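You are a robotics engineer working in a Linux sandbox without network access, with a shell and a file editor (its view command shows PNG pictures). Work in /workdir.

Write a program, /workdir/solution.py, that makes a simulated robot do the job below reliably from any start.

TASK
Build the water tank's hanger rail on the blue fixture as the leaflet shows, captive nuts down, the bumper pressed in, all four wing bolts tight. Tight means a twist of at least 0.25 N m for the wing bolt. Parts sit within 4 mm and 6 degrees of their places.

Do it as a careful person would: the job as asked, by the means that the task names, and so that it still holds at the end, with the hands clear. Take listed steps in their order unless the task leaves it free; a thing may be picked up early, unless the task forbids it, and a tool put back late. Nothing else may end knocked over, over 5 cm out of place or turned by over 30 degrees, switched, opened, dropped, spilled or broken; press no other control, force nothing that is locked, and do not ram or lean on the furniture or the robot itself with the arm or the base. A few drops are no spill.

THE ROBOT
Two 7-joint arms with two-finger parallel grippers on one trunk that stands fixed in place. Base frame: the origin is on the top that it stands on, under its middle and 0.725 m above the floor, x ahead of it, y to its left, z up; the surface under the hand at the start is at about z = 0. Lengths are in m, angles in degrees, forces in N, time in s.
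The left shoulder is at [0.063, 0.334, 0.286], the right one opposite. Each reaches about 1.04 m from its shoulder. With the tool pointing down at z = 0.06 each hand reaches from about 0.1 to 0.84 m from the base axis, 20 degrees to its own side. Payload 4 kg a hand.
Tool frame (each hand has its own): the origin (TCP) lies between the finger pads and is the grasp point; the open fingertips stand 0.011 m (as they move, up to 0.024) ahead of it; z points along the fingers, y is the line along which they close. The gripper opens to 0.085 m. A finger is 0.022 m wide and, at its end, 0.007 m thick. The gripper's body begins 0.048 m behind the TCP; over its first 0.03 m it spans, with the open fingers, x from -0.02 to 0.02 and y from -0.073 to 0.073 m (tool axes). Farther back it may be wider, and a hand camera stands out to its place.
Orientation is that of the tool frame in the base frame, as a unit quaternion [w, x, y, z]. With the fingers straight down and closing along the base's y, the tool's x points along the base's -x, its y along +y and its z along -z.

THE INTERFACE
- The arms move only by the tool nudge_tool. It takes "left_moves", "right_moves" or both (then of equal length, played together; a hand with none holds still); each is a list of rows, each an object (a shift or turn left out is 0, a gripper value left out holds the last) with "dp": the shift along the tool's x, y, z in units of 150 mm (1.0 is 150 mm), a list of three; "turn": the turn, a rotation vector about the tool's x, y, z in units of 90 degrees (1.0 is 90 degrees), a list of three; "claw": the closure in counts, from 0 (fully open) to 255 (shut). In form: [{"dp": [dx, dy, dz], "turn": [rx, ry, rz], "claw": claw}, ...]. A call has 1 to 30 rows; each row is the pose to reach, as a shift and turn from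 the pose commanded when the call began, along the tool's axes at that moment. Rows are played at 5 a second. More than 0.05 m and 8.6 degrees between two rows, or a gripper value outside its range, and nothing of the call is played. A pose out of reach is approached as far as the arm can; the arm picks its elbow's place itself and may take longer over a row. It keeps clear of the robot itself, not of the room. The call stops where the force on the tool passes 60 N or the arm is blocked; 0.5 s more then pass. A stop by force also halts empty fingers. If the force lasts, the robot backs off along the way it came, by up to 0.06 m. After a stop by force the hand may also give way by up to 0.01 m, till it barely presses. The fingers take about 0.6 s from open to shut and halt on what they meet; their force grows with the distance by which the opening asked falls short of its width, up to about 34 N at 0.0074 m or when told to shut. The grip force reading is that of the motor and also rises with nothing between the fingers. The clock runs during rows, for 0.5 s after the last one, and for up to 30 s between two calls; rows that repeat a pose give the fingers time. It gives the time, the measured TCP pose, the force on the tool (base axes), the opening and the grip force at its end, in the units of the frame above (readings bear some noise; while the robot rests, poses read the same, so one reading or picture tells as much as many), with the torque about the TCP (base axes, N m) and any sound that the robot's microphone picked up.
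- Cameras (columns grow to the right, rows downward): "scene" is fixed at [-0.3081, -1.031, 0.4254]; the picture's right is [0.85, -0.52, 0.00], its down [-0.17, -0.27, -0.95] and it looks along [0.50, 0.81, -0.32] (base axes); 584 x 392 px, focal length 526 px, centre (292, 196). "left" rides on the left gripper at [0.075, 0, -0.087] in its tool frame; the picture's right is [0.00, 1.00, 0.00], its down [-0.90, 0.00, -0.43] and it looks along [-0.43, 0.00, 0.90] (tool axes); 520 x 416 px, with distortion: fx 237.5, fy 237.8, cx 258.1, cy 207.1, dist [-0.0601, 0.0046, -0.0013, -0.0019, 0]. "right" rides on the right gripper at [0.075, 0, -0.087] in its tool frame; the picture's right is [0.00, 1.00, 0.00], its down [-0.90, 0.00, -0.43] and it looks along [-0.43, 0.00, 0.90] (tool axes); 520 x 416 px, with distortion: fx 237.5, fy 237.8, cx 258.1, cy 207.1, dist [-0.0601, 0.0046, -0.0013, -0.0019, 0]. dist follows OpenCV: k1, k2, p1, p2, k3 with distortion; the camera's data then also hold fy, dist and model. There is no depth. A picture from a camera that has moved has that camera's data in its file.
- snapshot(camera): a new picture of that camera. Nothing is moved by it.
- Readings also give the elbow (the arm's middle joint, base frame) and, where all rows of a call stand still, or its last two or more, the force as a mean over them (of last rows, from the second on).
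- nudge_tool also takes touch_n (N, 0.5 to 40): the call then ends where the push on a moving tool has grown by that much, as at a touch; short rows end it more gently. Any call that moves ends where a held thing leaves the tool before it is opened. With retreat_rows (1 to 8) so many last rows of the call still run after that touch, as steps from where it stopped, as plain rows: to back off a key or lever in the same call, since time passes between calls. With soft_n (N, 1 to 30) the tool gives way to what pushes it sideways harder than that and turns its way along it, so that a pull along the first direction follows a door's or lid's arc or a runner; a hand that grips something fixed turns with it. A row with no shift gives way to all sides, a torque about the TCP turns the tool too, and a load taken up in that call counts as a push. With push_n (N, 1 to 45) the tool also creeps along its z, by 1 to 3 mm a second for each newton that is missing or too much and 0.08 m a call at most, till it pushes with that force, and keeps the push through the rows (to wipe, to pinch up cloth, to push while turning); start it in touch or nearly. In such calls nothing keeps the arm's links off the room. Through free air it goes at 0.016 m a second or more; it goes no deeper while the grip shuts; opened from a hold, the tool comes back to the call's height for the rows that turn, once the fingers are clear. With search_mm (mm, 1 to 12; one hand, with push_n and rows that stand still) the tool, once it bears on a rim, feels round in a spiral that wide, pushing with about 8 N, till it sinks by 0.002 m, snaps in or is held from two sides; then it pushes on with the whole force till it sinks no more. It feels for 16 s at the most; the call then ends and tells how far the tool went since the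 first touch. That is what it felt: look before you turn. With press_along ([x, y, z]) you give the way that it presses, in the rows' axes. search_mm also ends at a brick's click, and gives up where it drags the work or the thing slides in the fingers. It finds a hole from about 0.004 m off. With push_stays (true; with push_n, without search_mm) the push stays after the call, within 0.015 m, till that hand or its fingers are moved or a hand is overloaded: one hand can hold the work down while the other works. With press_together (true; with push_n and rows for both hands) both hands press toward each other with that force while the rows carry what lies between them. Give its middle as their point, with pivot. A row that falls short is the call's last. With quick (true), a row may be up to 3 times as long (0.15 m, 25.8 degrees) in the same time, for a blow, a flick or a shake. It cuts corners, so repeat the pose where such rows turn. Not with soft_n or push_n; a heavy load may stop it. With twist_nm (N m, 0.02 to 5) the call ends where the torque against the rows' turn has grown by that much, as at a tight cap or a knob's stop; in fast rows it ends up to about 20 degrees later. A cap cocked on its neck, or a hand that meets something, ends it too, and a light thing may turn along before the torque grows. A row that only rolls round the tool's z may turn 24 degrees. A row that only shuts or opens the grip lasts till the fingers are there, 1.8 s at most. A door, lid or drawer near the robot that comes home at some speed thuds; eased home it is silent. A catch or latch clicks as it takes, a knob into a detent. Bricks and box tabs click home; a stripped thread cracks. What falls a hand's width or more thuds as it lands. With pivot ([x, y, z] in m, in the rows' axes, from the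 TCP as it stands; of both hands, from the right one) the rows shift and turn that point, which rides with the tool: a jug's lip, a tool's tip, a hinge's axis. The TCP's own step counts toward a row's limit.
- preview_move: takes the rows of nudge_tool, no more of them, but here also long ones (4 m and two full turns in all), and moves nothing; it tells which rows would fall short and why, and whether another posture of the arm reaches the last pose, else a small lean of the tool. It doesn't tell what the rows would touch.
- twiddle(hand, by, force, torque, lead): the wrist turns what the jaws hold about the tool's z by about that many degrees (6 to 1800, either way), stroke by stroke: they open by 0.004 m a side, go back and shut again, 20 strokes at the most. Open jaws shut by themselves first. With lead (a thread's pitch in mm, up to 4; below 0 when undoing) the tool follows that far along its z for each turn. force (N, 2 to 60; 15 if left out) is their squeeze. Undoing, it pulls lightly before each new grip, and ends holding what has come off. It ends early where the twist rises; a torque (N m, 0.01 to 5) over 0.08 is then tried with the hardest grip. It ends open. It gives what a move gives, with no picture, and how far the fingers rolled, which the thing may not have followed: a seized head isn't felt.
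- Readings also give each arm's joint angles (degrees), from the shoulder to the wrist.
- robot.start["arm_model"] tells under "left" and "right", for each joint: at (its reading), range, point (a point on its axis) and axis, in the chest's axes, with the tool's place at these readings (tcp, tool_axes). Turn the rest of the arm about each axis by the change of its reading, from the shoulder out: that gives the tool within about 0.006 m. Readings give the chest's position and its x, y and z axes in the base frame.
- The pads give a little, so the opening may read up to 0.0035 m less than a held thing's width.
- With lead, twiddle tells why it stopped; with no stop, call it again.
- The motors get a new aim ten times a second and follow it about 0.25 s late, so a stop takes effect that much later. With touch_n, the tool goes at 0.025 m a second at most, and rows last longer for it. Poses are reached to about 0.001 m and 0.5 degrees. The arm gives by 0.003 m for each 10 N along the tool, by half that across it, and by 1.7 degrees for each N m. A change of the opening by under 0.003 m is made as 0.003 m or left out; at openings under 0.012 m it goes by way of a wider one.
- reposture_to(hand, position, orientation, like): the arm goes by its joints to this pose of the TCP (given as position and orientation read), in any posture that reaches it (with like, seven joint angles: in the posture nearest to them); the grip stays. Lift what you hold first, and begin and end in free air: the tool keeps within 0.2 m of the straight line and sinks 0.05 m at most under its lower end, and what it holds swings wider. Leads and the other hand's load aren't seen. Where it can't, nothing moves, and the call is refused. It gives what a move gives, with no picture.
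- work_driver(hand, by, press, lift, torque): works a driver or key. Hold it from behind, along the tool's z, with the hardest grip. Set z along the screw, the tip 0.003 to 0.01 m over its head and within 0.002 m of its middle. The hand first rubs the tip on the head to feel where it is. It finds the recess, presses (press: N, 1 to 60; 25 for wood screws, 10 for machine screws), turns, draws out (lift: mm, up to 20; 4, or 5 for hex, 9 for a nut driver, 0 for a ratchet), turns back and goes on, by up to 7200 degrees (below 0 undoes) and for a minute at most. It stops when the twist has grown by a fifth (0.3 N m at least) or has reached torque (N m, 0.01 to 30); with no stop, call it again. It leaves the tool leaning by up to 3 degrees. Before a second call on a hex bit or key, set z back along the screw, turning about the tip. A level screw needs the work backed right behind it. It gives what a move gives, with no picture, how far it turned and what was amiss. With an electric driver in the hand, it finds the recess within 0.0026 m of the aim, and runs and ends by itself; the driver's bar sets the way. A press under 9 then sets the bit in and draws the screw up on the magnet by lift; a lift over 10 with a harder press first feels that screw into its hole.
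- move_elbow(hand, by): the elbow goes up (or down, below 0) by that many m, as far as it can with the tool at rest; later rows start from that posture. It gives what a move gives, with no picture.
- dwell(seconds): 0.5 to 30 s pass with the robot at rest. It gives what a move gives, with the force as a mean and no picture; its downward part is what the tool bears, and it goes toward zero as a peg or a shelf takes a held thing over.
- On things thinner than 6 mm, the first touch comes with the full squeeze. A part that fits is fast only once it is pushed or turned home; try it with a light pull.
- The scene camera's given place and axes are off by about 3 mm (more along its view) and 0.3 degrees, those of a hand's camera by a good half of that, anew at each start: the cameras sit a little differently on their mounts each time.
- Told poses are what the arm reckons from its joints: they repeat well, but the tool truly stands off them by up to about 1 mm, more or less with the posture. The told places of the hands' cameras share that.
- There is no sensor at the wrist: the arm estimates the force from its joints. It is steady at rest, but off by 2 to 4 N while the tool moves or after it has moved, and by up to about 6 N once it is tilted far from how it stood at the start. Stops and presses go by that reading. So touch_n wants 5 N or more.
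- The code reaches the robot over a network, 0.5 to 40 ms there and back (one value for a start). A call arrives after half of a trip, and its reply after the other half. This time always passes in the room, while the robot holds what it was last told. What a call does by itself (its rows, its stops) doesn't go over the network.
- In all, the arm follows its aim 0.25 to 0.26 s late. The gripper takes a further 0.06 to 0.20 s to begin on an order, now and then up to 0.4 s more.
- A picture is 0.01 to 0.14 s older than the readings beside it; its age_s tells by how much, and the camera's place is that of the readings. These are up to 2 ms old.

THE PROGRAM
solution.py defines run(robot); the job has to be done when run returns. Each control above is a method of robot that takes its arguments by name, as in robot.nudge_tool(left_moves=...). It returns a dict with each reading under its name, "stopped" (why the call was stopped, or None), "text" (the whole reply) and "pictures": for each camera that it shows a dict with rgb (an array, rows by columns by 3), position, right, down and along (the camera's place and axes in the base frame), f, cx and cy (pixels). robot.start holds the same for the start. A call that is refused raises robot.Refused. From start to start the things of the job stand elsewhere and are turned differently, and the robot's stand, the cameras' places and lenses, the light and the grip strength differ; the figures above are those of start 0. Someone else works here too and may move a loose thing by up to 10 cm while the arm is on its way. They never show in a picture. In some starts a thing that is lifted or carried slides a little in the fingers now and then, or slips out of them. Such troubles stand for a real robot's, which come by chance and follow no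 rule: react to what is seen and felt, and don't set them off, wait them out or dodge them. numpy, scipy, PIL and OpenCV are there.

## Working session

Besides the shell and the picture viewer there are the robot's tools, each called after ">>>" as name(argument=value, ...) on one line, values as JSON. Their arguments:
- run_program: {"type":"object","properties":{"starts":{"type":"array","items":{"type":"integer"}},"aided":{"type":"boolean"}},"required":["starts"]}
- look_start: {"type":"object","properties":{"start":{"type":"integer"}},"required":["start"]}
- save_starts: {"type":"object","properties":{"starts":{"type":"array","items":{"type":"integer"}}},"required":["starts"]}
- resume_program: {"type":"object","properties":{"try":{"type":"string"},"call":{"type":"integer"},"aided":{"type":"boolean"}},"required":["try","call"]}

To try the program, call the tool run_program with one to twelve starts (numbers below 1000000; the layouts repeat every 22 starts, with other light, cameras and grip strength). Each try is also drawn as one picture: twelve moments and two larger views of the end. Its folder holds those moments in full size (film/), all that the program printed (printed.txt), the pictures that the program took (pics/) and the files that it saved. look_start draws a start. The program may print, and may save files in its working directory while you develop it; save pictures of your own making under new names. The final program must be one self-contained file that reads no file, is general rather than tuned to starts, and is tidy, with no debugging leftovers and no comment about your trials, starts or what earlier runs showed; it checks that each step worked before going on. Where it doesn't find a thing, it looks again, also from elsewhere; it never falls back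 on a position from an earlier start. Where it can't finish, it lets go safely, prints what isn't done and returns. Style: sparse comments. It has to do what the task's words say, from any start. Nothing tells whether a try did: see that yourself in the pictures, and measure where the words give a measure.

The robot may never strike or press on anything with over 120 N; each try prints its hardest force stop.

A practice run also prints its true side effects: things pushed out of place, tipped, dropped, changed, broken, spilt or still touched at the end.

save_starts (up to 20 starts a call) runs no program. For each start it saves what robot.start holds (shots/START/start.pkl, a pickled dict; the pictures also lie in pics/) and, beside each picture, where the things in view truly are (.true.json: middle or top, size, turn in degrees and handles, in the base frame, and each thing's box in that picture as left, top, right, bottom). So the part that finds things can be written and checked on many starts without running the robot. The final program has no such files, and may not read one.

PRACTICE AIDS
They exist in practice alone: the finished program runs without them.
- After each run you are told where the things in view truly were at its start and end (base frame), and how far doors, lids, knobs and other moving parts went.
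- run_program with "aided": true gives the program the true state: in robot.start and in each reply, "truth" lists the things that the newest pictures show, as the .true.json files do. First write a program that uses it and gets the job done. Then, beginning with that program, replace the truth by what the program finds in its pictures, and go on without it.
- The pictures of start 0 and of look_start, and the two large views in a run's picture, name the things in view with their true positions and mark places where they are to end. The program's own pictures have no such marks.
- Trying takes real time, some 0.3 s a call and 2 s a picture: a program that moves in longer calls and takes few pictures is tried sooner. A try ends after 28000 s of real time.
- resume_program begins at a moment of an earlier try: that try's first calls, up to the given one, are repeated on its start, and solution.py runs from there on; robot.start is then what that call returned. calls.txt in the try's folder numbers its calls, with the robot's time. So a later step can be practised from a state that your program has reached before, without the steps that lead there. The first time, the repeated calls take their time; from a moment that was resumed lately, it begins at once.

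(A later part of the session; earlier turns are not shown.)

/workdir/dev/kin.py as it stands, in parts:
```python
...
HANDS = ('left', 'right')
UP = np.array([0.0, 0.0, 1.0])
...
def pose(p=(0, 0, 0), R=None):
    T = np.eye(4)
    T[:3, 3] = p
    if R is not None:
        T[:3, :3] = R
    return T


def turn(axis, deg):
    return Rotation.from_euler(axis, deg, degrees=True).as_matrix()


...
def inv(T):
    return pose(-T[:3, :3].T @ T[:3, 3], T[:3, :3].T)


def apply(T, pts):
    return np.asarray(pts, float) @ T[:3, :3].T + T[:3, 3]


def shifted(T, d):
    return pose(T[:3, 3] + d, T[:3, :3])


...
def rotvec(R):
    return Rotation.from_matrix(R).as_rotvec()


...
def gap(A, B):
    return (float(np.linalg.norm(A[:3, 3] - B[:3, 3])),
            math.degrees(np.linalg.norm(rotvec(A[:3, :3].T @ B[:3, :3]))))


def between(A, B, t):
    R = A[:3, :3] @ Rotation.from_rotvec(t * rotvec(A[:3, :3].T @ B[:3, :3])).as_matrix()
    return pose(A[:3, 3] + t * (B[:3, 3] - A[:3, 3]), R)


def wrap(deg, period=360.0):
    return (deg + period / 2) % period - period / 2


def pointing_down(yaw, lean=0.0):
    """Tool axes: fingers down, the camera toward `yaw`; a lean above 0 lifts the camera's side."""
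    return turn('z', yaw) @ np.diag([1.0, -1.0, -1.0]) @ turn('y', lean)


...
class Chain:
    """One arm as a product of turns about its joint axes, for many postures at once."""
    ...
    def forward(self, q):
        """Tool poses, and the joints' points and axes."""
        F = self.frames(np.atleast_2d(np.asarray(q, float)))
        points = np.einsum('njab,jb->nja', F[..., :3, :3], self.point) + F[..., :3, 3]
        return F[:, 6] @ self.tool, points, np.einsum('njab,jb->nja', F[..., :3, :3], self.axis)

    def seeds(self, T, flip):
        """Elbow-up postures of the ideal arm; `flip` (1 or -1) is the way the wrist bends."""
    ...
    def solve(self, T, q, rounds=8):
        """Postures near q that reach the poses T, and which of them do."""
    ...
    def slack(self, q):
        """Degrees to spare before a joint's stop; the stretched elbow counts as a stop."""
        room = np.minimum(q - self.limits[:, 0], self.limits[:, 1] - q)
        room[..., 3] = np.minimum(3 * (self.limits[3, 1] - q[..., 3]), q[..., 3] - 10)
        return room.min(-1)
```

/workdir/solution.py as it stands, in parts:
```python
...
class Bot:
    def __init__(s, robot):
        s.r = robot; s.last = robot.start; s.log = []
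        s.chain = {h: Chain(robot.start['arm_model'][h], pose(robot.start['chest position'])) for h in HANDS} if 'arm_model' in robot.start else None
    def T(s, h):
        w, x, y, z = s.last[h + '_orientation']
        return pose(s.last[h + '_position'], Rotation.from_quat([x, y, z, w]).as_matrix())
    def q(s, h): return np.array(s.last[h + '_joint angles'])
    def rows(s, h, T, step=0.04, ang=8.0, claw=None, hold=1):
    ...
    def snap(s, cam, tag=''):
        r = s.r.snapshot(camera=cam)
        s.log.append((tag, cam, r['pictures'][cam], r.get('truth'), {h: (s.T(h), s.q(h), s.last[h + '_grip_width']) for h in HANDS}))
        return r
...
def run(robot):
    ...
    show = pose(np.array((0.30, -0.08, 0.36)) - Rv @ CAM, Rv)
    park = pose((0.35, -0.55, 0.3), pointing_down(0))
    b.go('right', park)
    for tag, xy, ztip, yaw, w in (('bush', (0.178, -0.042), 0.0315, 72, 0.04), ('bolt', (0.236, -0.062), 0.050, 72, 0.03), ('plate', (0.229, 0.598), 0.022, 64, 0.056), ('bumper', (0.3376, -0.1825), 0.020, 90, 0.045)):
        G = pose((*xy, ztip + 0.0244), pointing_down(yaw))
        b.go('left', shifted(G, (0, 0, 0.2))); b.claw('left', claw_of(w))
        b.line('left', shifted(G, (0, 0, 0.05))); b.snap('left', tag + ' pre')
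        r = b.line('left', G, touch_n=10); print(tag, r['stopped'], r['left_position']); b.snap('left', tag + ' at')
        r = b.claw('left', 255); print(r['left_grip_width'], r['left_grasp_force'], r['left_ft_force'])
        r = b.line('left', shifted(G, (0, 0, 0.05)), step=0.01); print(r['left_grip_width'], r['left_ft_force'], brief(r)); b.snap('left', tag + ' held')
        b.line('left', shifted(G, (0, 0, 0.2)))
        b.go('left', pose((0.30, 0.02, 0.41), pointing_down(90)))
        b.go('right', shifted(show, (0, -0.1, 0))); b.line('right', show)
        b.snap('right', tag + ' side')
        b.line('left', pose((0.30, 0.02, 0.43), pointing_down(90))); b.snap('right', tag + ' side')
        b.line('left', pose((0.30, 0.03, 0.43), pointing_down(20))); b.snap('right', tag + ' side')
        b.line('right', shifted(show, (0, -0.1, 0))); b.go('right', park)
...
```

View /tmp/a.png

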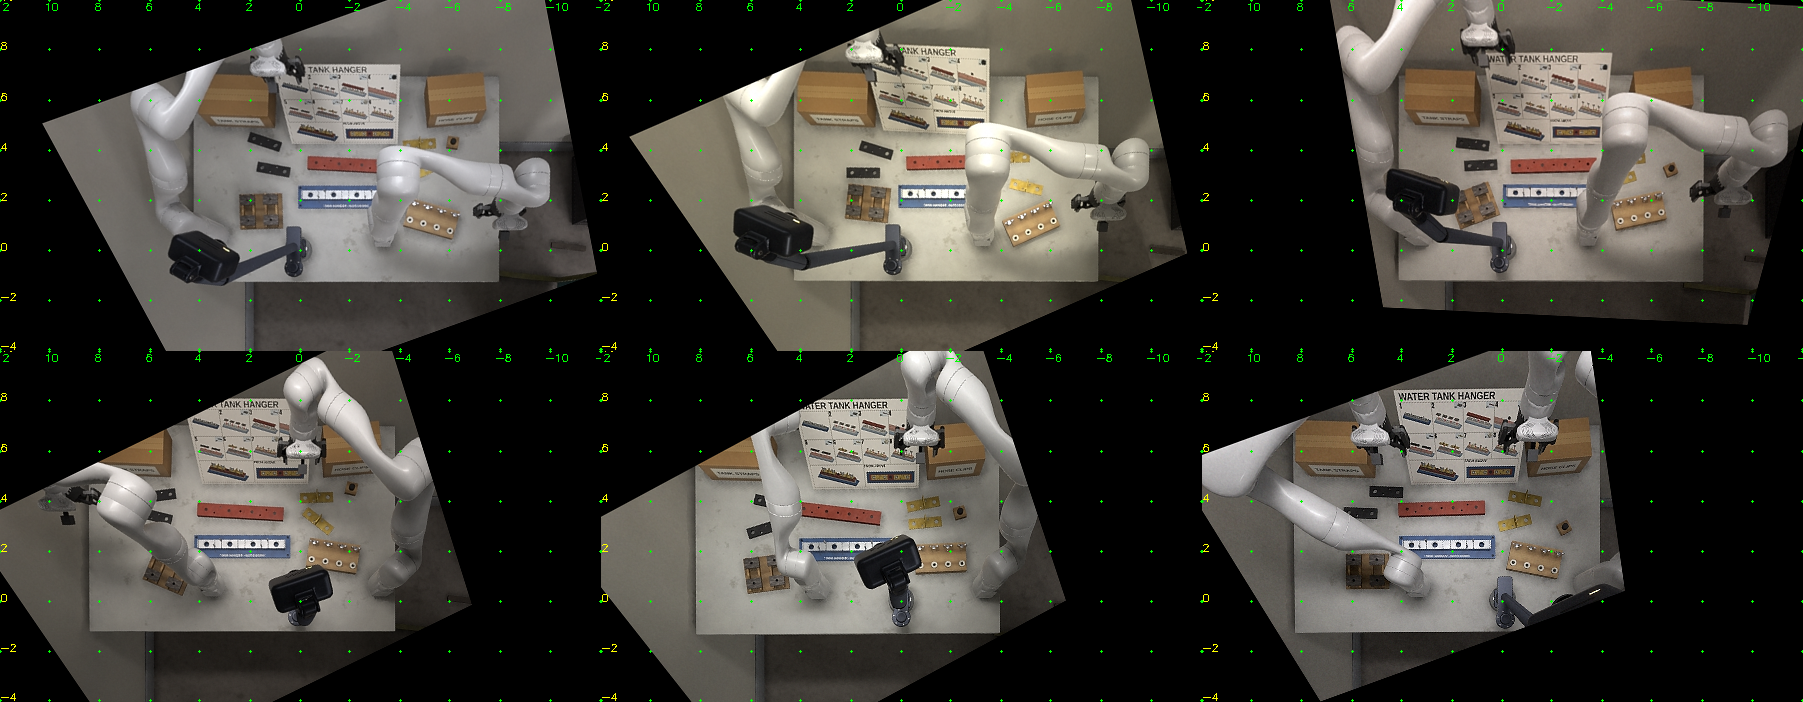

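```bash
cd /workdir; cat > dev/solids.py <<'E'


# ---------------------------------------------------------------- solids

def box(x, y, z):
    """A box as (pose, half sizes), from its spans in millimetres."""
    span = np.array([x, y, z], float) / 1000
    return pose(span.mean(1)), np.abs(span[:, 1] - span[:, 0]) / 2


def moved(T, boxes, grow=0.0):
    return [(T @ B, half + grow) for B, half in boxes]


def stack(boxes):
    return np.array([B for B, _ in boxes]), np.array([half for _, half in boxes])


def corners(B, half):
    return apply(B, np.array(list(itertools.product((-1, 1), repeat=3))) * half)


def ball_gaps(centres, radii, B, half):
    """Distances between balls (..., n) and boxes (..., m), as (..., n, m)."""
    d = centres[..., :, None, :] - B[..., None, :, :3, 3]
    local = np.abs(np.einsum('...nma,...mab->...nmb', d, B[..., :3, :3])) - half
    return np.linalg.norm(np.maximum(local, 0), axis=-1) + np.minimum(local.max(-1), 0) - radii[:, None]


def box_gaps(A, a, B, b):
    """Separation of pairs of boxes, by the widest gap along a separating axis."""
    R = A[:, :3, :3].transpose(0, 2, 1) @ B[:, :3, :3]
    t = np.einsum('na,nab->nb', B[:, :3, 3] - A[:, :3, 3], A[:, :3, :3])
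    cols = R.transpose(0, 2, 1)
    crossed = np.cross(np.eye(3)[None, :, None], cols[:, None]).reshape(len(A), 9, 3)
    axes = np.concatenate([np.broadcast_to(np.eye(3), R.shape), cols, crossed], 1)
    size = np.linalg.norm(axes, axis=2)
    reach = (np.abs(axes) * a[:, None]).sum(2) + (np.abs(axes @ R) * b[:, None]).sum(2)
    wide = (np.abs((axes * t[:, None]).sum(2)) - reach) / np.maximum(size, 1e-3)
    return np.where(size > 1e-3, wide, -1).max(1)


def tip_ahead(width):
    """How far the fingertips stand ahead of the TCP at this opening."""
    return math.sqrt(0.05715 ** 2 - (width / 2 - 0.0052) ** 2) - 0.0323


def finger_boxes(width):
    """Pad ends, pads, knuckles, links and palm in the tool frame."""
    w, t = 500 * width, 1000 * tip_ahead(width)
    spans = [(11, w, w + 7.5, t - 7, t), (11, w, w + 13.5, t - 38, t - 6),
             (15, w + 1, w + 32, -50, t - 37), (19.5, min(w, 8), w + 14, -60, t - 39)]
    out = [box((-x, x), (s * y0, s * y1), (z0, z1)) for x, y0, y1, z0, z1 in spans for s in (1, -1)]
    return out + [box((-20, 20), (-max(68, w + 32), max(68, w + 32)), (-100, -48))]


CAMERA = pose((0.075, 0, -0.087), turn('y', -25.5) @ turn('z', 90))
HAND_BODY = [(CAMERA @ pose((0, 0, -0.013)), np.array([0.016, 0.016, 0.012])),
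             box((36, 68), (-6, 6), (-128, -104)), box((30, 83), (-47, 47), (-166, -142)),
             box((-56, -28), (-16, 16), (-123, -82)), box((-32, 32), (-32, 32), (-150, -100))]
POLE = [box((-95, 78), (-28, 28), (70, 118)), box((-50, 50), (-50, 50), (0, 75)),
        (pose((-0.085, 0, 0.46), turn('y', -13.5)), np.array([0.022, 0.022, 0.37])),
        box((-230, -70), (-100, 100), (720, 980))]


def hand_boxes(width):
    """The hand with the room that each piece of it should be left."""
    fingers = finger_boxes(width)
    same = np.eye(4)
    return (moved(same, fingers[:2], 0.0004) + moved(same, fingers[2:4], 0.001)
            + moved(same, fingers[4:], 0.003) + moved(same, HAND_BODY, 0.006))


def link_balls(points, tool):
    """Balls along an arm: four for its column and shoulder, then the moving links."""
    foot = points[:, 0] * [1, 1, 0]
    spec = [(foot, points[:, 1], (0.1, 0.32, 0.54, 0.76), 0.052), (points[:, 1], points[:, 1], (0,), 0.068),
            (points[:, 1], points[:, 3], (0.2, 0.35, 0.5, 0.65, 0.8), 0.054), (points[:, 3], points[:, 3], (0,), 0.068),
            (points[:, 3], points[:, 5], (0.2, 0.4, 0.6, 0.8), 0.048), (points[:, 5], points[:, 5], (0,), 0.056),
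            (points[:, 5], tool[:, :3, 3], (0.15, 0.3, 0.45, 0.57), 0.043)]
    centres = np.stack([a + t * (b - a) for a, b, ts, _ in spec for t in ts], 1)
    return centres, np.array([r for _, _, ts, r in spec for _ in ts])
E
cat > dev/motion.py <<'E'


# ---------------------------------------------------------------- arms

class Trouble(Exception):
    """A step didn't go as planned."""


class Arm:
    """One arm: its readings, its straight and planned moves, and its pictures."""

    def __init__(self, cell, name):
        self.cell, self.robot, self.name = cell, cell.robot, name
        chest = pose(cell.reply['chest position'], np.array(cell.reply['chest axes'], float).T)
        self.chain = Chain(cell.robot.start['arm_model'][name], chest)
        self.mount = np.eye(4)
        self.white = None
        self.load = []
        self.parked = False

    @property
    def other(self):
        return next(arm for arm in self.cell.arms if arm is not self)

    @property
    def tool(self):
        w, x, y, z = self.cell.reply[self.name + '_orientation']
        return pose(self.cell.reply[self.name + '_position'], Rotation.from_quat([x, y, z, w]).as_matrix())

    @property
    def joints(self):
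        return np.array(self.cell.reply[self.name + '_joint angles'], float)

    @property
    def width(self):
        return float(np.clip(self.cell.reply[self.name + '_grip_width'], 0, 0.085))

    @property
    def force(self):
        return np.array(self.cell.reply[self.name + '_ft_force'], float)

    def rows(self, poses, claw=None):
        back = inv(self.tool)
        out = []
        for T in poses:
            D = back @ T
            out.append({'dp': (D[:3, 3] / 0.15).tolist(), 'turn': (np.degrees(rotvec(D[:3, :3])) / 90).tolist()})
            if claw is not None:
                out[-1]['claw'] = claw
        return out

    def play(self, rows, **options):
        self.parked = False
        self.cell.reply = self.robot.nudge_tool(**{self.name + '_moves': rows}, **options)
        return self.cell.reply['stopped']

    def line(self, T, step=0.03, rest=1, width=None, **options):
        """Go straight to T; returns why the move was stopped, if it was."""
        start = self.tool
        far, angle = gap(start, T)
        n = min(30 - rest, max(1, math.ceil(max(far / step, angle / 6))))
        poses = [between(start, T, k / n) for k in range(1, n + 1)] + [T] * rest
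        return self.play(self.rows(poses, None if width is None else claw_for(width)), **options)

    def jaws(self, width):
        self.play([{'claw': claw_for(width)}])
        return self.width

    def clearance(self, q, things, width=None, load=None, other=True):
        """Room left around the arm, its hand and its load, for each posture."""
        tool, points, _ = self.chain.forward(q)
        centres, radii = link_balls(points, tool)
        own, links, link_radii = centres[:, :11], centres[:, 5:], radii[5:] + 0.008
        mine = hand_boxes(self.width if width is None else width) + (self.load if load is None else load)
        frames, half = stack(mine)
        hand = tool[:, None] @ frames

        arm = self.other
        far_tool, far_points, _ = arm.chain.forward(arm.joints)
        balls, ball_radii = link_balls(far_points, far_tool)
        balls, ball_radii = (balls[0], ball_radii) if other else (balls[0, :5], ball_radii[:5])
        fixed = things + moved(np.eye(4), POLE, 0.012)
        if other:
            fixed = fixed + moved(far_tool[0], hand_boxes(arm.width) + arm.load, 0.015)
        B, b = stack(fixed)

        apart = np.linalg.norm(links[:, :, None] - balls, axis=3) - link_radii[:, None] - ball_radii
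        room = np.min([ball_gaps(links, link_radii, B, b).min((1, 2)), apart.min((1, 2)) - 0.008,
                       ball_gaps(balls[None], ball_radii + 0.012, hand, half).min((1, 2)),
                       ball_gaps(own, radii[:11] + 0.012, hand, half).min((1, 2))], 0)
        rough = ball_gaps(hand[..., :3, 3], np.linalg.norm(half, axis=1), B, b)
        n, i, j = np.nonzero(rough < 0.02)
        if len(n):
            np.minimum.at(room, n, box_gaps(hand[n, i], half[i], B[j], b[j]))
        return np.minimum(room, 0.02)

    def postures(self, poses):
        """For each pose the two wrist postures, as (postures, whether each is usable)."""
        T = np.array(list(poses) * 2)
        n = len(T) // 2
        q, reached = self.chain.solve(T, np.concatenate([self.chain.seeds(T[:n], 1), self.chain.seeds(T[:n], -1)]))
        q = wrap(q)
        usable = reached & (self.chain.slack(q) > 6) & (np.abs(q[:, 4]) < 125)
        return q.reshape(2, n, 7).swapaxes(0, 1), usable.reshape(2, n).T

    def follow(self, q, poses):
        """The postures near q at these poses, or None where a joint would come to its stop."""
        path, reached = self.chain.solve(np.array(poses), np.tile(q, (len(poses), 1)), 12)
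        return path if reached.all() and self.chain.slack(path).min() > 4 else None

    def route(self, goal):
        """Postures that lead to `goal` over everything on the table."""
        things = self.cell.room() + [self.cell.slab]
        start = self.joints

        def free(a, b):
            t = np.linspace(0, 1, max(4, int(np.abs(b - a).max() / 4)))
            room = self.clearance(a + t[:, None] * (b - a), things)
            return room.min() > min(0.004, room[0] - 0.002, room[-1] - 0.002)

        def raised(q, by):
            path = self.follow(q, [shifted(self.chain.forward(q)[0][0], by * UP)])
            return q if path is None else path[0]

        ways = [[]]
        for by in (0.04, 0.09, 0.16):
            ways += [[raised((start + goal) / 2, by)], [raised(start, by), raised(goal, by)]]
        for shoulder, elbow in ((10, 100), (0, 110), (20, 70), (-10, 110)):
            tucked = [np.array([q[0], shoulder, 0, elbow, 0, 180 - shoulder - elbow, q[6]]) for q in (start, goal)]
            ways += [[(tucked[0] + tucked[1]) / 2], tucked, [raised(start, 0.1), *tucked, raised(goal, 0.1)]]
        for way in ways:
            chain = [start, *way, goal]
            if all(free(a, b) for a, b in zip(chain, chain[1:])):
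                return chain
        return None

    def travel(self, goal, T):
        """Go by the joints to the posture `goal`, in which the tool stands at T."""
        self.rise()
        chain = self.route(goal)
        if chain is None and not self.other.parked:
            self.other.park()
            chain = self.route(goal)
        if chain is None:
            raise Trouble(f'no free way for the {self.name} arm')
        self.parked = False
        legs = []
        for a, b in zip(chain, chain[1:]):
            tools = self.chain.forward(np.array([a, (a + b) / 2, b]))[0][:, :3, 3]
            n = 1 + int(np.linalg.norm(tools[1] - (tools[0] + tools[2]) / 2) > 0.13)
            legs += [a + (b - a) * k / n for k in range(1, n + 1)]
        for k, q in enumerate(legs):
            aim = T if k == len(legs) - 1 else self.chain.forward(q)[0][0]
            x, y, z, w = Rotation.from_matrix(aim[:3, :3]).as_quat()
            try:
                self.cell.reply = self.robot.reposture_to(hand=self.name, position=aim[:3, 3].tolist(),
                                                          orientation=[w, x, y, z], like=q.tolist())
            except self.robot.Refused as why:
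                raise Trouble(f'the {self.name} arm refused a move: {why}')
            if self.cell.reply['stopped']:
                raise Trouble(f'the {self.name} arm stopped on its way: {self.cell.reply["stopped"]}')

    def headroom(self, T, width=None, load=None):
        """How far the tool has to rise from T to be over everything on the table."""
        mine = hand_boxes(self.width if width is None else width) + (self.load if load is None else load)
        lowest = min(corners(B, half)[:, 2].min() for B, half in moved(T, mine))
        return max(0.0, CLUTTER + 0.012 - lowest)

    def rise(self):
        by = self.headroom(self.tool)
        if by > 0.006:
            return self.line(shifted(self.tool, by * UP), rest=0)

    def go(self, poses, costs=None):
        """Travel to the best of these poses; returns its index."""
        q, usable = self.postures(poses)
        cost = np.abs(q - self.joints).max(2) / 60 + (0 if costs is None else np.array(costs)[:, None])
        things = self.cell.room() + [self.cell.slab]
        tries = 0
        for k in np.argsort(np.where(usable, cost, np.inf), axis=None)[:usable.sum()]:
            i, j = divmod(k, 2)
            if self.clearance(q[i, j], things, other=False)[0] < 0.004:
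                continue
            if not self.other.parked and self.clearance(q[i, j], things)[0] < 0.004:
                self.other.park()
            try:
                self.travel(q[i, j], poses[i])
                return i
            except Trouble:
                tries += 1
                if tries == 4 or self.load:
                    raise
        raise Trouble(f'the {self.name} arm has no pose to go to')

    def park(self):
        side = np.sign(self.chain.shoulder[1])
        angles = (70, 50, 30, 10, -10)
        poses = [pose(self.chain.shoulder + turn('z', side * a) @ (0.3, 0, 0.02), pointing_down(side * a + b))
                 for a in angles for b in (0, 90, -90)]
        was, self.other.parked = self.other.parked, True
        try:
            self.go(poses, [(70 - a) / 5 for a in angles for _ in range(3)])
        finally:
            self.other.parked = was
        self.parked = True

    def look(self):
        picture = self.robot.snapshot(camera=self.name)['pictures'][self.name]
        return View(picture, self)


def claw_for(width):
    return int(np.clip(round(255 * (1 - width / 0.0852)), 0, 255))
E
cat > /tmp/cell0.py <<'E'

import pickle
CLUTTER = 0.095
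LOG = []
class View:
    def __init__(s, picture, arm):
        LOG.append(dict(cam=arm.name, picture=picture, tool=arm.tool, width=arm.width, q=arm.joints, truth=None))
class Cell:
    def __init__(s, robot):
        s.robot = robot; s.reply = robot.start
        s.arms = [Arm(s, h) for h in HANDS]
        s.slab = box((-300, 900), (-1200, 1200), (-100, 1000 * CLUTTER))
        s.y = None
    def room(s):
        if s.y is None:
            return [box((720, 900), (-1200, 1200), (0, 1500))]
        y = 1000 * s.y
        return [box((700, 900), (-1200, 1200), (0, 1500)), box((-500, 900), (y + 625, y + 800), (0, 1500)), box((-500, 900), (y - 900, y - 780), (0, 1500)),
                (pose((0.415, s.y, 0), turn('y', 27)) @ pose((0.05, 0, 0.16)), np.array([0.05, 0.24, 0.17]))]
def run(robot):
    c = Cell(robot)
    t = [t for t in robot.start['truth'] if t['name'] == 'channel rail'][0]
    c.y = 0.22 if t['centre'][1] > 0 else -0.185
    def view(arm, p, h, yaws, leans=(25,)):
        poses = []; costs = []
        for dy in range(-30, 31, 10):
          for yaw in yaws:
            for lean in leans:
                R = pointing_down(yaw + dy, lean) @ CAMERA[:3, :3]
                poses.append(pose(np.array(p) - h * R[:, 2], R) @ inv(CAMERA)); costs.append(abs(dy) / 10)
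        t0 = c.reply['clock']
        try:
            i = arm.go(poses, costs)
            c.reply = robot.dwell(seconds=0.5)
            arm.look(); print(arm.name, p, i, arm.joints, round(c.reply['clock'] - t0, 1))
        except Trouble as e: print('TROUBLE', arm.name, p, e)
    L, R = c.arms
    view(L, (0.33, 0.2, 0), 0.45, (180,))
    view(R, (0.33, -0.2, 0), 0.45, (180,))
    view(L, (0.22, c.y + 0.33, 0), 0.33, (0, 90, 180, 270))
    view(L, (0.37, c.y + 0.33, 0), 0.28, (0, 90, 180, 270))
    view(R, (0.18, c.y - 0.34, 0), 0.33, (0, 90, 180, 270))
    view(R, (0.37, c.y - 0.34, 0), 0.28, (0, 90, 180, 270))
    for arm in (R, L):
        arm.other.park()
        for yaw in (180, 90, 0, -90):
            view(arm, (0.21, c.y - 0.05 * np.sign(c.y) * (abs(arm.chain.shoulder[1] - c.y) < 0.3), 0.03), 0.25, (yaw,), (25, 10, 40))
    pickle.dump(LOG, open('log.pkl', 'wb'))
E
cat dev/kin.py dev/solids.py dev/motion.py /tmp/cell0.py > solution.py
```

```text
(no output)
```

>>> run_program(starts=[0,1], aided=true)

```text
start 0: the program ran to its end; ended at 99 s after 46 calls; force stops 0; side effects: none; picture: runs/008_start0/film.png
truly, at the start (base frame, m): welded anchor plate middle [0.092, 0.114, 0.021], turned -99.0 degrees; welded anchor plate middle [0.185, 0.191, 0.021], turned -99.0 degrees; welded anchor plate middle [0.172, 0.102, 0.021], turned -99.0 degrees; channel rail middle [0.355, -0.212, 0.009], turned -86.0 degrees; rubber pad middle [0.347, 0.109, 0.004], turned -91.0 degrees; strap bracket middle [0.285, -0.484, 0.017], turned -83.0 degrees; rubber pad middle [0.407, 0.115, 0.004], turned -91.0 degrees; strap bracket middle [0.423, -0.523, 0.017], turned -71.0 degrees; flanged bush middle [0.128, -0.421, 0.03], turned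 -114.0 degrees; flanged bush middle [0.105, -0.47, 0.03], turned -114.0 degrees; flanged bush middle [0.083, -0.519, 0.03], turned -114.0 degrees; flanged bush middle [0.061, -0.568, 0.03], turned -114.0 degrees; wing bolt middle [0.184, -0.446, 0.036], turned -114.0 degrees; wing bolt middle [0.162, -0.495, 0.036], turned -114.0 degrees; wing bolt middle [0.139, -0.545, 0.036], turned -114.0 degrees; wing bolt middle [0.117, -0.594, 0.036], turned -114.0 degrees
truly, at the end (base frame, m): welded anchor plate middle [0.092, 0.114, 0.021], turned -99.0 degrees; welded anchor plate middle [0.185, 0.191, 0.021], turned -99.0 degrees; welded anchor plate middle [0.172, 0.102, 0.021], turned -99.0 degrees; channel rail middle [0.355, -0.212, 0.009], turned -86.0 degrees; rubber pad middle [0.347, 0.109, 0.004], turned -91.0 degrees; strap bracket middle [0.285, -0.484, 0.017], turned -83.0 degrees; rubber pad middle [0.407, 0.115, 0.004], turned -91.0 degrees; strap bracket middle [0.423, -0.523, 0.017], turned -71.0 degrees; flanged bush middle [0.128, -0.421, 0.03], turned -114.0 degrees; flanged bush middle [0.105, -0.47, 0.03], turned -114.0 degrees; flanged bush middle [0.083, -0.519, 0.03], turned -114.0 degrees; flanged bush middle [0.061, -0.568, 0.03], turned -114.0 degrees; wing bolt middle [0.184, -0.446, 0.036], turned -114.0 degrees; wing bolt middle [0.162, -0.495, 0.036], turned -114.0 degrees; wing bolt middle [0.139, -0.545, 0.036], turned -114.0 degrees; wing bolt middle [0.117, -0.594, 0.036], turned -114.0 degrees
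left (0.33, 0.2, 0) 3 [ 15.9  19.3  -1.2  82.2  -6.8 102.4 162.8] 3.5
right (0.33, -0.2, 0) 3 [ 14.7  19.4  -3.   82.1  -6.5 102.3 162.2] 15.2
left (0.22, 0.14500000000000002, 0) 14 [ 26.4  16.6  -4.6 110.5 -11.5  75.  154.2] 3.2
left (0.37, 0.14500000000000002, 0) 14 [ 20.3  35.7  -1.8  88.7  -8.   79.1 161.2] 2.7
right (0.18, -0.525, 0) 13 [-70.5  16.9   1.3 110.   -8.3  77.2 165.6] 5.6
right (0.37, -0.525, 0) 13 [-50.2  32.   -1.7  96.  -16.3  72.  146.2] 3.0
right (0.21, np.float64(-0.135), 0.03) 11 [ 22.6  36.   -3.6 102.  -14.8  79.3 161.3] 5.0
right (0.21, np.float64(-0.135), 0.03) 10 [ 43.8  -0.2  -0.5 137.1 -12.2  37.   55.3] 7.1
right (0.21, np.float64(-0.135), 0.03) 10 [ 52.1   1.2  -9.4 135.6  14.   39.3 -71.7] 8.2
right (0.21, np.float64(-0.135), 0.03) 10 [  55.2    8.9   -2.8  126.6    7.1   53.3 -152.5] 5.8
left (0.21, np.float64(-0.185), 0.03) 9 [ 60.   47.3   2.2  65.1 -22.8  82.  127.6] 4.0
left (0.21, np.float64(-0.185), 0.03) 19 [ 7.070e+01  4.330e+01 -3.600e+00  6.830e+01  1.000e-01  7.810e+01
  1.663e+02] 3.8
left (0.21, np.float64(-0.185), 0.03) 10 [ 78.5  36.3   0.2  81.7  11.1  60.7 -83.4] 14.3
left (0.21, np.float64(-0.185), 0.03) 11 [ 56.4  21.7  -3.4 132.   64.  -19.9 -37.6] 5.9

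start 1: the program ran to its end; ended at 114 s after 45 calls; force stops 0; side effects: none; picture: runs/008_start1/film.png
truly, at the start (base frame, m): welded anchor plate middle [0.157, 0.634, 0.021], turned -116.0 degrees; welded anchor plate middle [0.118, 0.553, 0.021], turned -116.0 degrees; welded anchor plate middle [0.229, 0.598, 0.021], turned -116.0 degrees; channel rail middle [0.355, 0.246, 0.009], turned -88.0 degrees; rubber pad middle [0.321, 0.529, 0.004], turned -102.0 degrees; strap bracket middle [0.328, -0.036, 0.017], turned -97.0 degrees; rubber pad middle [0.42, 0.565, 0.004], turned -85.0 degrees; strap bracket middle [0.427, -0.111, 0.017], turned -108.0 degrees; flanged bush middle [0.178, -0.042, 0.03], turned -108.0 degrees; flanged bush middle [0.161, -0.094, 0.03], turned -108.0 degrees; flanged bush middle [0.144, -0.145, 0.03], turned -108.0 degrees; flanged bush middle [0.127, -0.196, 0.03], turned -108.0 degrees; wing bolt middle [0.236, -0.062, 0.036], turned -108.0 degrees; wing bolt middle [0.22, -0.113, 0.036], turned -108.0 degrees; wing bolt middle [0.203, -0.164, 0.036], turned -108.0 degrees; wing bolt middle [0.186, -0.216, 0.036], turned -108.0 degrees
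truly, at the end (base frame, m): welded anchor plate middle [0.157, 0.634, 0.021], turned -116.0 degrees; welded anchor plate middle [0.118, 0.553, 0.021], turned -116.0 degrees; channel rail middle [0.355, 0.246, 0.009], turned -88.0 degrees; rubber pad middle [0.321, 0.529, 0.004], turned -102.0 degrees; strap bracket middle [0.328, -0.036, 0.017], turned -97.0 degrees; rubber pad middle [0.42, 0.565, 0.004], turned -85.0 degrees; strap bracket middle [0.427, -0.111, 0.017], turned -108.0 degrees; flanged bush middle [0.178, -0.042, 0.03], turned -108.0 degrees; flanged bush middle [0.161, -0.094, 0.03], turned -108.0 degrees; flanged bush middle [0.144, -0.145, 0.03], turned -108.0 degrees; flanged bush middle [0.127, -0.196, 0.03], turned -108.0 degrees; wing bolt middle [0.236, -0.062, 0.036], turned -108.0 degrees; wing bolt middle [0.22, -0.113, 0.036], turned -108.0 degrees; wing bolt middle [0.203, -0.164, 0.036], turned -108.0 degrees; wing bolt middle [0.186, -0.216, 0.036], turned -108.0 degrees; rubber bumper middle [0.341, -0.184, 0.021], turned -124.0 degrees
left (0.33, 0.2, 0) 3 [ 15.3  19.4  -2.   82.1  -6.7 102.3 162.4] 17.1
right (0.33, -0.2, 0) 3 [ 16.6  19.4  -0.3  82.2  -7.  102.5 163.2] 3.2
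left (0.22, 0.55, 0) 15 [-66.9  21.4   0.6 103.1  -9.8  79.1 161.5] 5.4
left (0.37, 0.55, 0) 15 [-51.9  34.1  -1.7  91.8 -15.1  74.3 146.9] 2.7
right (0.18, -0.12000000000000002, 0) 14 [ 34.8  14.1  -2.6 113.9 -14.7  72.9 149.5] 3.2
right (0.37, -0.12000000000000002, 0) 14 [ 23.5  36.7  -0.7  86.7  -9.7  79.7 159.8] 3.2
right (0.21, np.float64(0.22), 0.03) 9 [ 59.   52.1  -3.7  55.6 -19.   85.1 122.2] 3.8
right (0.21, np.float64(0.22), 0.03) 9 [ 69.1  26.4   0.3 106.  -20.7  25.7  38.1] 6.0
right (0.21, np.float64(0.22), 0.03) 10 [ 79.6  40.6   0.7  73.5  10.5  64.5 -83.5] 7.9
right (0.21, np.float64(0.22), 0.03) 10 [  77.1   47.8    3.    59.     0.5   82.6 -165.1] 5.9
left (0.21, np.float64(0.16999999999999998), 0.03) 11 [ 18.9  34.6  -3.1 104.8 -12.5  78.7 164.5] 5.6
left (0.21, np.float64(0.16999999999999998), 0.03) 10 [  56.7    5.1    3.4  131.4    7.1   51.7 -148.4] 17.5
left (0.21, np.float64(0.16999999999999998), 0.03) 10 [ 55.1  -3.3  -1.5 140.   13.5  38.5 -67. ] 5.9
left (0.21, np.float64(0.16999999999999998), 0.03) 10 [ 37.7  -3.7   0.4 140.3 -12.5  38.1  61.9] 8.3
```

```bash
cd /workdir; sed -i "s/arm.look(); print(arm.name, p, i, arm.joints, round(c.reply\['clock'\] - t0, 1))/arm.look()/" /tmp/cell0.py; cat dev/kin.py dev/solids.py dev/motion.py /tmp/cell0.py > solution.py
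```

```text
(no output)
```

>>> run_program(starts=[2,5,9,10], aided=true)

```text
start 2: the program ran to its end; ended at 114 s after 46 calls; force stops 0; side effects: none; picture: runs/009_start2/film.png
truly, at the start (base frame, m): welded anchor plate middle [0.102, 0.588, 0.021], turned -119.0 degrees; welded anchor plate middle [0.058, 0.509, 0.021], turned -119.0 degrees; welded anchor plate middle [0.172, 0.549, 0.021], turned -119.0 degrees; welded anchor plate middle [0.128, 0.47, 0.021], turned -119.0 degrees; channel rail middle [0.311, 0.176, 0.009], turned -87.0 degrees; rubber pad middle [0.302, 0.437, 0.004], turned -67.0 degrees; strap bracket middle [0.298, -0.088, 0.017], turned -93.0 degrees; rubber pad middle [0.409, 0.392, 0.004], turned -89.0 degrees; strap bracket middle [0.394, -0.066, 0.017], turned -89.0 degrees; flanged bush middle [0.159, -0.066, 0.03], turned -92.0 degrees; flanged bush middle [0.157, -0.12, 0.03], turned -92.0 degrees; flanged bush middle [0.156, -0.174, 0.03], turned -92.0 degrees; flanged bush middle [0.154, -0.227, 0.03], turned -92.0 degrees; wing bolt middle [0.221, -0.067, 0.036], turned -92.0 degrees; wing bolt middle [0.219, -0.121, 0.036], turned -92.0 degrees; wing bolt middle [0.218, -0.175, 0.036], turned -92.0 degrees
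truly, at the end (base frame, m): welded anchor plate middle [0.058, 0.509, 0.021], turned -119.0 degrees; channel rail middle [0.311, 0.176, 0.009], turned -87.0 degrees; rubber pad middle [0.302, 0.437, 0.004], turned -67.0 degrees; strap bracket middle [0.298, -0.088, 0.017], turned -93.0 degrees; rubber pad middle [0.409, 0.392, 0.004], turned -89.0 degrees; strap bracket middle [0.394, -0.066, 0.017], turned -89.0 degrees; flanged bush middle [0.159, -0.066, 0.03], turned -92.0 degrees; flanged bush middle [0.157, -0.12, 0.03], turned -92.0 degrees; flanged bush middle [0.156, -0.174, 0.03], turned -92.0 degrees; flanged bush middle [0.154, -0.227, 0.03], turned -92.0 degrees; wing bolt middle [0.221, -0.067, 0.036], turned -92.0 degrees; wing bolt middle [0.219, -0.121, 0.036], turned -92.0 degrees; wing bolt middle [0.218, -0.175, 0.036], turned -92.0 degrees; wing bolt middle [0.216, -0.229, 0.036], turned -92.0 degrees; rubber bumper middle [0.391, -0.206, 0.021], turned -75.0 degrees; parts board middle [0.187, -0.147, 0.015], turned -92.0 degrees

start 5: the program ran to its end; ended at 100 s after 46 calls; force stops 0; side effects: none; picture: runs/009_start5/film.png
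truly, at the start (base frame, m): welded anchor plate middle [0.14, 0.171, 0.021], turned -85.0 degrees; welded anchor plate middle [0.147, 0.081, 0.021], turned -85.0 degrees; welded anchor plate middle [0.219, 0.177, 0.021], turned -85.0 degrees; welded anchor plate middle [0.226, 0.087, 0.021], turned -85.0 degrees; channel rail middle [0.314, -0.168, 0.009], turned -85.0 degrees; rubber pad middle [0.328, 0.1, 0.004], turned -92.0 degrees; strap bracket middle [0.338, -0.482, 0.017], turned -92.0 degrees; rubber pad middle [0.44, 0.152, 0.004], turned -88.0 degrees; strap bracket middle [0.417, -0.499, 0.017], turned -109.0 degrees; flanged bush middle [0.139, -0.437, 0.03], turned -78.0 degrees; flanged bush middle [0.15, -0.49, 0.03], turned -78.0 degrees; flanged bush middle [0.161, -0.543, 0.03], turned -78.0 degrees; flanged bush middle [0.172, -0.596, 0.03], turned -78.0 degrees; wing bolt middle [0.2, -0.425, 0.036], turned -78.0 degrees; wing bolt middle [0.211, -0.478, 0.036], turned -78.0 degrees; wing bolt middle [0.222, -0.531, 0.036], turned -78.0 degrees
truly, at the end (base frame, m): welded anchor plate middle [0.14, 0.171, 0.021], turned -85.0 degrees; welded anchor plate middle [0.147, 0.081, 0.021], turned -85.0 degrees; welded anchor plate middle [0.219, 0.177, 0.021], turned -85.0 degrees; welded anchor plate middle [0.226, 0.087, 0.021], turned -85.0 degrees; channel rail middle [0.314, -0.168, 0.009], turned -85.0 degrees; rubber pad middle [0.328, 0.1, 0.004], turned -92.0 degrees; strap bracket middle [0.338, -0.482, 0.017], turned -92.0 degrees; rubber pad middle [0.44, 0.152, 0.004], turned -88.0 degrees; strap bracket middle [0.417, -0.499, 0.017], turned -109.0 degrees; flanged bush middle [0.139, -0.437, 0.03], turned -78.0 degrees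; flanged bush middle [0.15, -0.49, 0.03], turned -78.0 degrees; flanged bush middle [0.161, -0.543, 0.03], turned -78.0 degrees; flanged bush middle [0.172, -0.596, 0.03], turned -78.0 degrees; wing bolt middle [0.2, -0.425, 0.036], turned -78.0 degrees; wing bolt middle [0.211, -0.478, 0.036], turned -78.0 degrees; wing bolt middle [0.222, -0.531, 0.036], turned -78.0 degrees

start 9: the program ran to its end; ended at 114 s after 45 calls; force stops 0; side effects: none; picture: runs/009_start9/film.png
truly, at the start (base frame, m): welded anchor plate middle [0.074, 0.611, 0.021], turned -123.0 degrees; welded anchor plate middle [0.025, 0.536, 0.021], turned -123.0 degrees; welded anchor plate middle [0.141, 0.567, 0.021], turned -123.0 degrees; welded anchor plate middle [0.092, 0.492, 0.021], turned -123.0 degrees; channel rail middle [0.305, 0.191, 0.009], turned -88.0 degrees; rubber pad middle [0.295, 0.571, 0.004], turned -70.0 degrees; strap bracket middle [0.309, -0.099, 0.017], turned -70.0 degrees; rubber pad middle [0.416, 0.517, 0.004], turned -111.0 degrees; strap bracket middle [0.416, -0.109, 0.017], turned -79.0 degrees; flanged bush middle [0.121, -0.061, 0.03], turned -80.0 degrees; flanged bush middle [0.131, -0.114, 0.03], turned -80.0 degrees; flanged bush middle [0.141, -0.167, 0.03], turned -80.0 degrees; flanged bush middle [0.15, -0.22, 0.03], turned -80.0 degrees; wing bolt middle [0.182, -0.05, 0.036], turned -80.0 degrees; wing bolt middle [0.192, -0.103, 0.036], turned -80.0 degrees; wing bolt middle [0.202, -0.156, 0.036], turned -80.0 degrees
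truly, at the end (base frame, m): welded anchor plate middle [0.074, 0.611, 0.021], turned -123.0 degrees; welded anchor plate middle [0.025, 0.536, 0.021], turned -123.0 degrees; welded anchor plate middle [0.092, 0.492, 0.021], turned -123.0 degrees; channel rail middle [0.305, 0.191, 0.009], turned -88.0 degrees; rubber pad middle [0.295, 0.571, 0.004], turned -70.0 degrees; strap bracket middle [0.309, -0.099, 0.017], turned -70.0 degrees; rubber pad middle [0.416, 0.517, 0.004], turned -111.0 degrees; strap bracket middle [0.416, -0.109, 0.017], turned -79.0 degrees; flanged bush middle [0.121, -0.061, 0.03], turned -80.0 degrees; flanged bush middle [0.131, -0.114, 0.03], turned -80.0 degrees; flanged bush middle [0.141, -0.167, 0.03], turned -80.0 degrees; flanged bush middle [0.15, -0.22, 0.03], turned -80.0 degrees; wing bolt middle [0.182, -0.05, 0.036], turned -80.0 degrees; wing bolt middle [0.192, -0.103, 0.036], turned -80.0 degrees; wing bolt middle [0.202, -0.156, 0.036], turned -80.0 degrees; wing bolt middle [0.211, -0.209, 0.036], turned -80.0 degrees

start 10: the program ran to its end; ended at 98 s after 46 calls; force stops 0; side effects: none; picture: runs/009_start10/film.png
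truly, at the start (base frame, m): welded anchor plate middle [0.172, 0.234, 0.021], turned -112.0 degrees; welded anchor plate middle [0.139, 0.15, 0.021], turned -112.0 degrees; welded anchor plate middle [0.247, 0.204, 0.021], turned -112.0 degrees; welded anchor plate middle [0.214, 0.12, 0.021], turned -112.0 degrees; channel rail middle [0.341, -0.182, 0.009], turned -82.0 degrees; rubber pad middle [0.331, 0.154, 0.004], turned -94.0 degrees; strap bracket middle [0.268, -0.543, 0.017], turned -91.0 degrees; rubber pad middle [0.413, 0.148, 0.004], turned -79.0 degrees; strap bracket middle [0.37, -0.442, 0.017], turned -71.0 degrees; flanged bush middle [0.083, -0.415, 0.03], turned -105.0 degrees; flanged bush middle [0.068, -0.467, 0.03], turned -105.0 degrees; flanged bush middle [0.054, -0.519, 0.03], turned -105.0 degrees; flanged bush middle [0.04, -0.571, 0.03], turned -105.0 degrees; wing bolt middle [0.142, -0.431, 0.036], turned -105.0 degrees; wing bolt middle [0.128, -0.483, 0.036], turned -105.0 degrees; wing bolt middle [0.114, -0.535, 0.036], turned -105.0 degrees
truly, at the end (base frame, m): welded anchor plate middle [0.172, 0.234, 0.021], turned -112.0 degrees; welded anchor plate middle [0.139, 0.15, 0.021], turned -112.0 degrees; welded anchor plate middle [0.247, 0.204, 0.021], turned -112.0 degrees; welded anchor plate middle [0.214, 0.12, 0.021], turned -112.0 degrees; channel rail middle [0.341, -0.182, 0.009], turned -82.0 degrees; rubber pad middle [0.331, 0.154, 0.004], turned -94.0 degrees; strap bracket middle [0.268, -0.543, 0.017], turned -91.0 degrees; rubber pad middle [0.413, 0.148, 0.004], turned -79.0 degrees; strap bracket middle [0.37, -0.442, 0.017], turned -71.0 degrees; flanged bush middle [0.083, -0.415, 0.03], turned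 -105.0 degrees; flanged bush middle [0.068, -0.467, 0.03], turned -105.0 degrees; flanged bush middle [0.054, -0.519, 0.03], turned -105.0 degrees; flanged bush middle [0.04, -0.571, 0.03], turned -105.0 degrees; wing bolt middle [0.142, -0.431, 0.036], turned -105.0 degrees; wing bolt middle [0.128, -0.483, 0.036], turned -105.0 degrees; wing bolt middle [0.114, -0.535, 0.036], turned -105.0 degrees
```

```bash
cd /workdir; cat > dev/mont.py <<'E'
import pickle,numpy as np,cv2,sys
def tile(ims,out,cols):
    while len(ims)%cols: ims.append(ims[0]*0)
    cv2.imwrite(out,np.vstack([np.hstack(ims[i:i+cols]) for i in range(0,len(ims),cols)]))
def one(l,label,fx=1,crop=None):
    a=l['picture']['rgb'][:,:,::-1]
    if crop: a=a[crop[0]:crop[1],crop[2]:crop[3]]
    a=np.ascontiguousarray(cv2.resize(a,None,fx=fx,fy=fx,interpolation=cv2.INTER_CUBIC)); cv2.putText(a,label,(5,15),0,0.5,(0,255,0),1)
    return a
if __name__=='__main__':
    L=pickle.load(open(sys.argv[1]+'/log.pkl','rb'))
    tile([one(L[i],f"{i} {L[i].get('tag','')}",float(sys.argv[3]),eval(sys.argv[5]) if len(sys.argv)>5 else None) for i in eval(sys.argv[2])],'/tmp/a.png',int(sys.argv[4]))
E
python3 - <<'E'
import sys,glob; sys.path.insert(0,'dev')
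from mont import *
ims=[]
for d in ['runs/008_start0','runs/009_start5','runs/009_start9','runs/009_start10']:
    L=pickle.load(open(d+'/log.pkl','rb'))
    ims+=[one(L[i],f'{d[-7:]} {i}',0.9,(0,310,0,520)) for i in (0,1,2,4)]
tile(ims,'/tmp/a.png',4)
E
```

```text
(no output)
```

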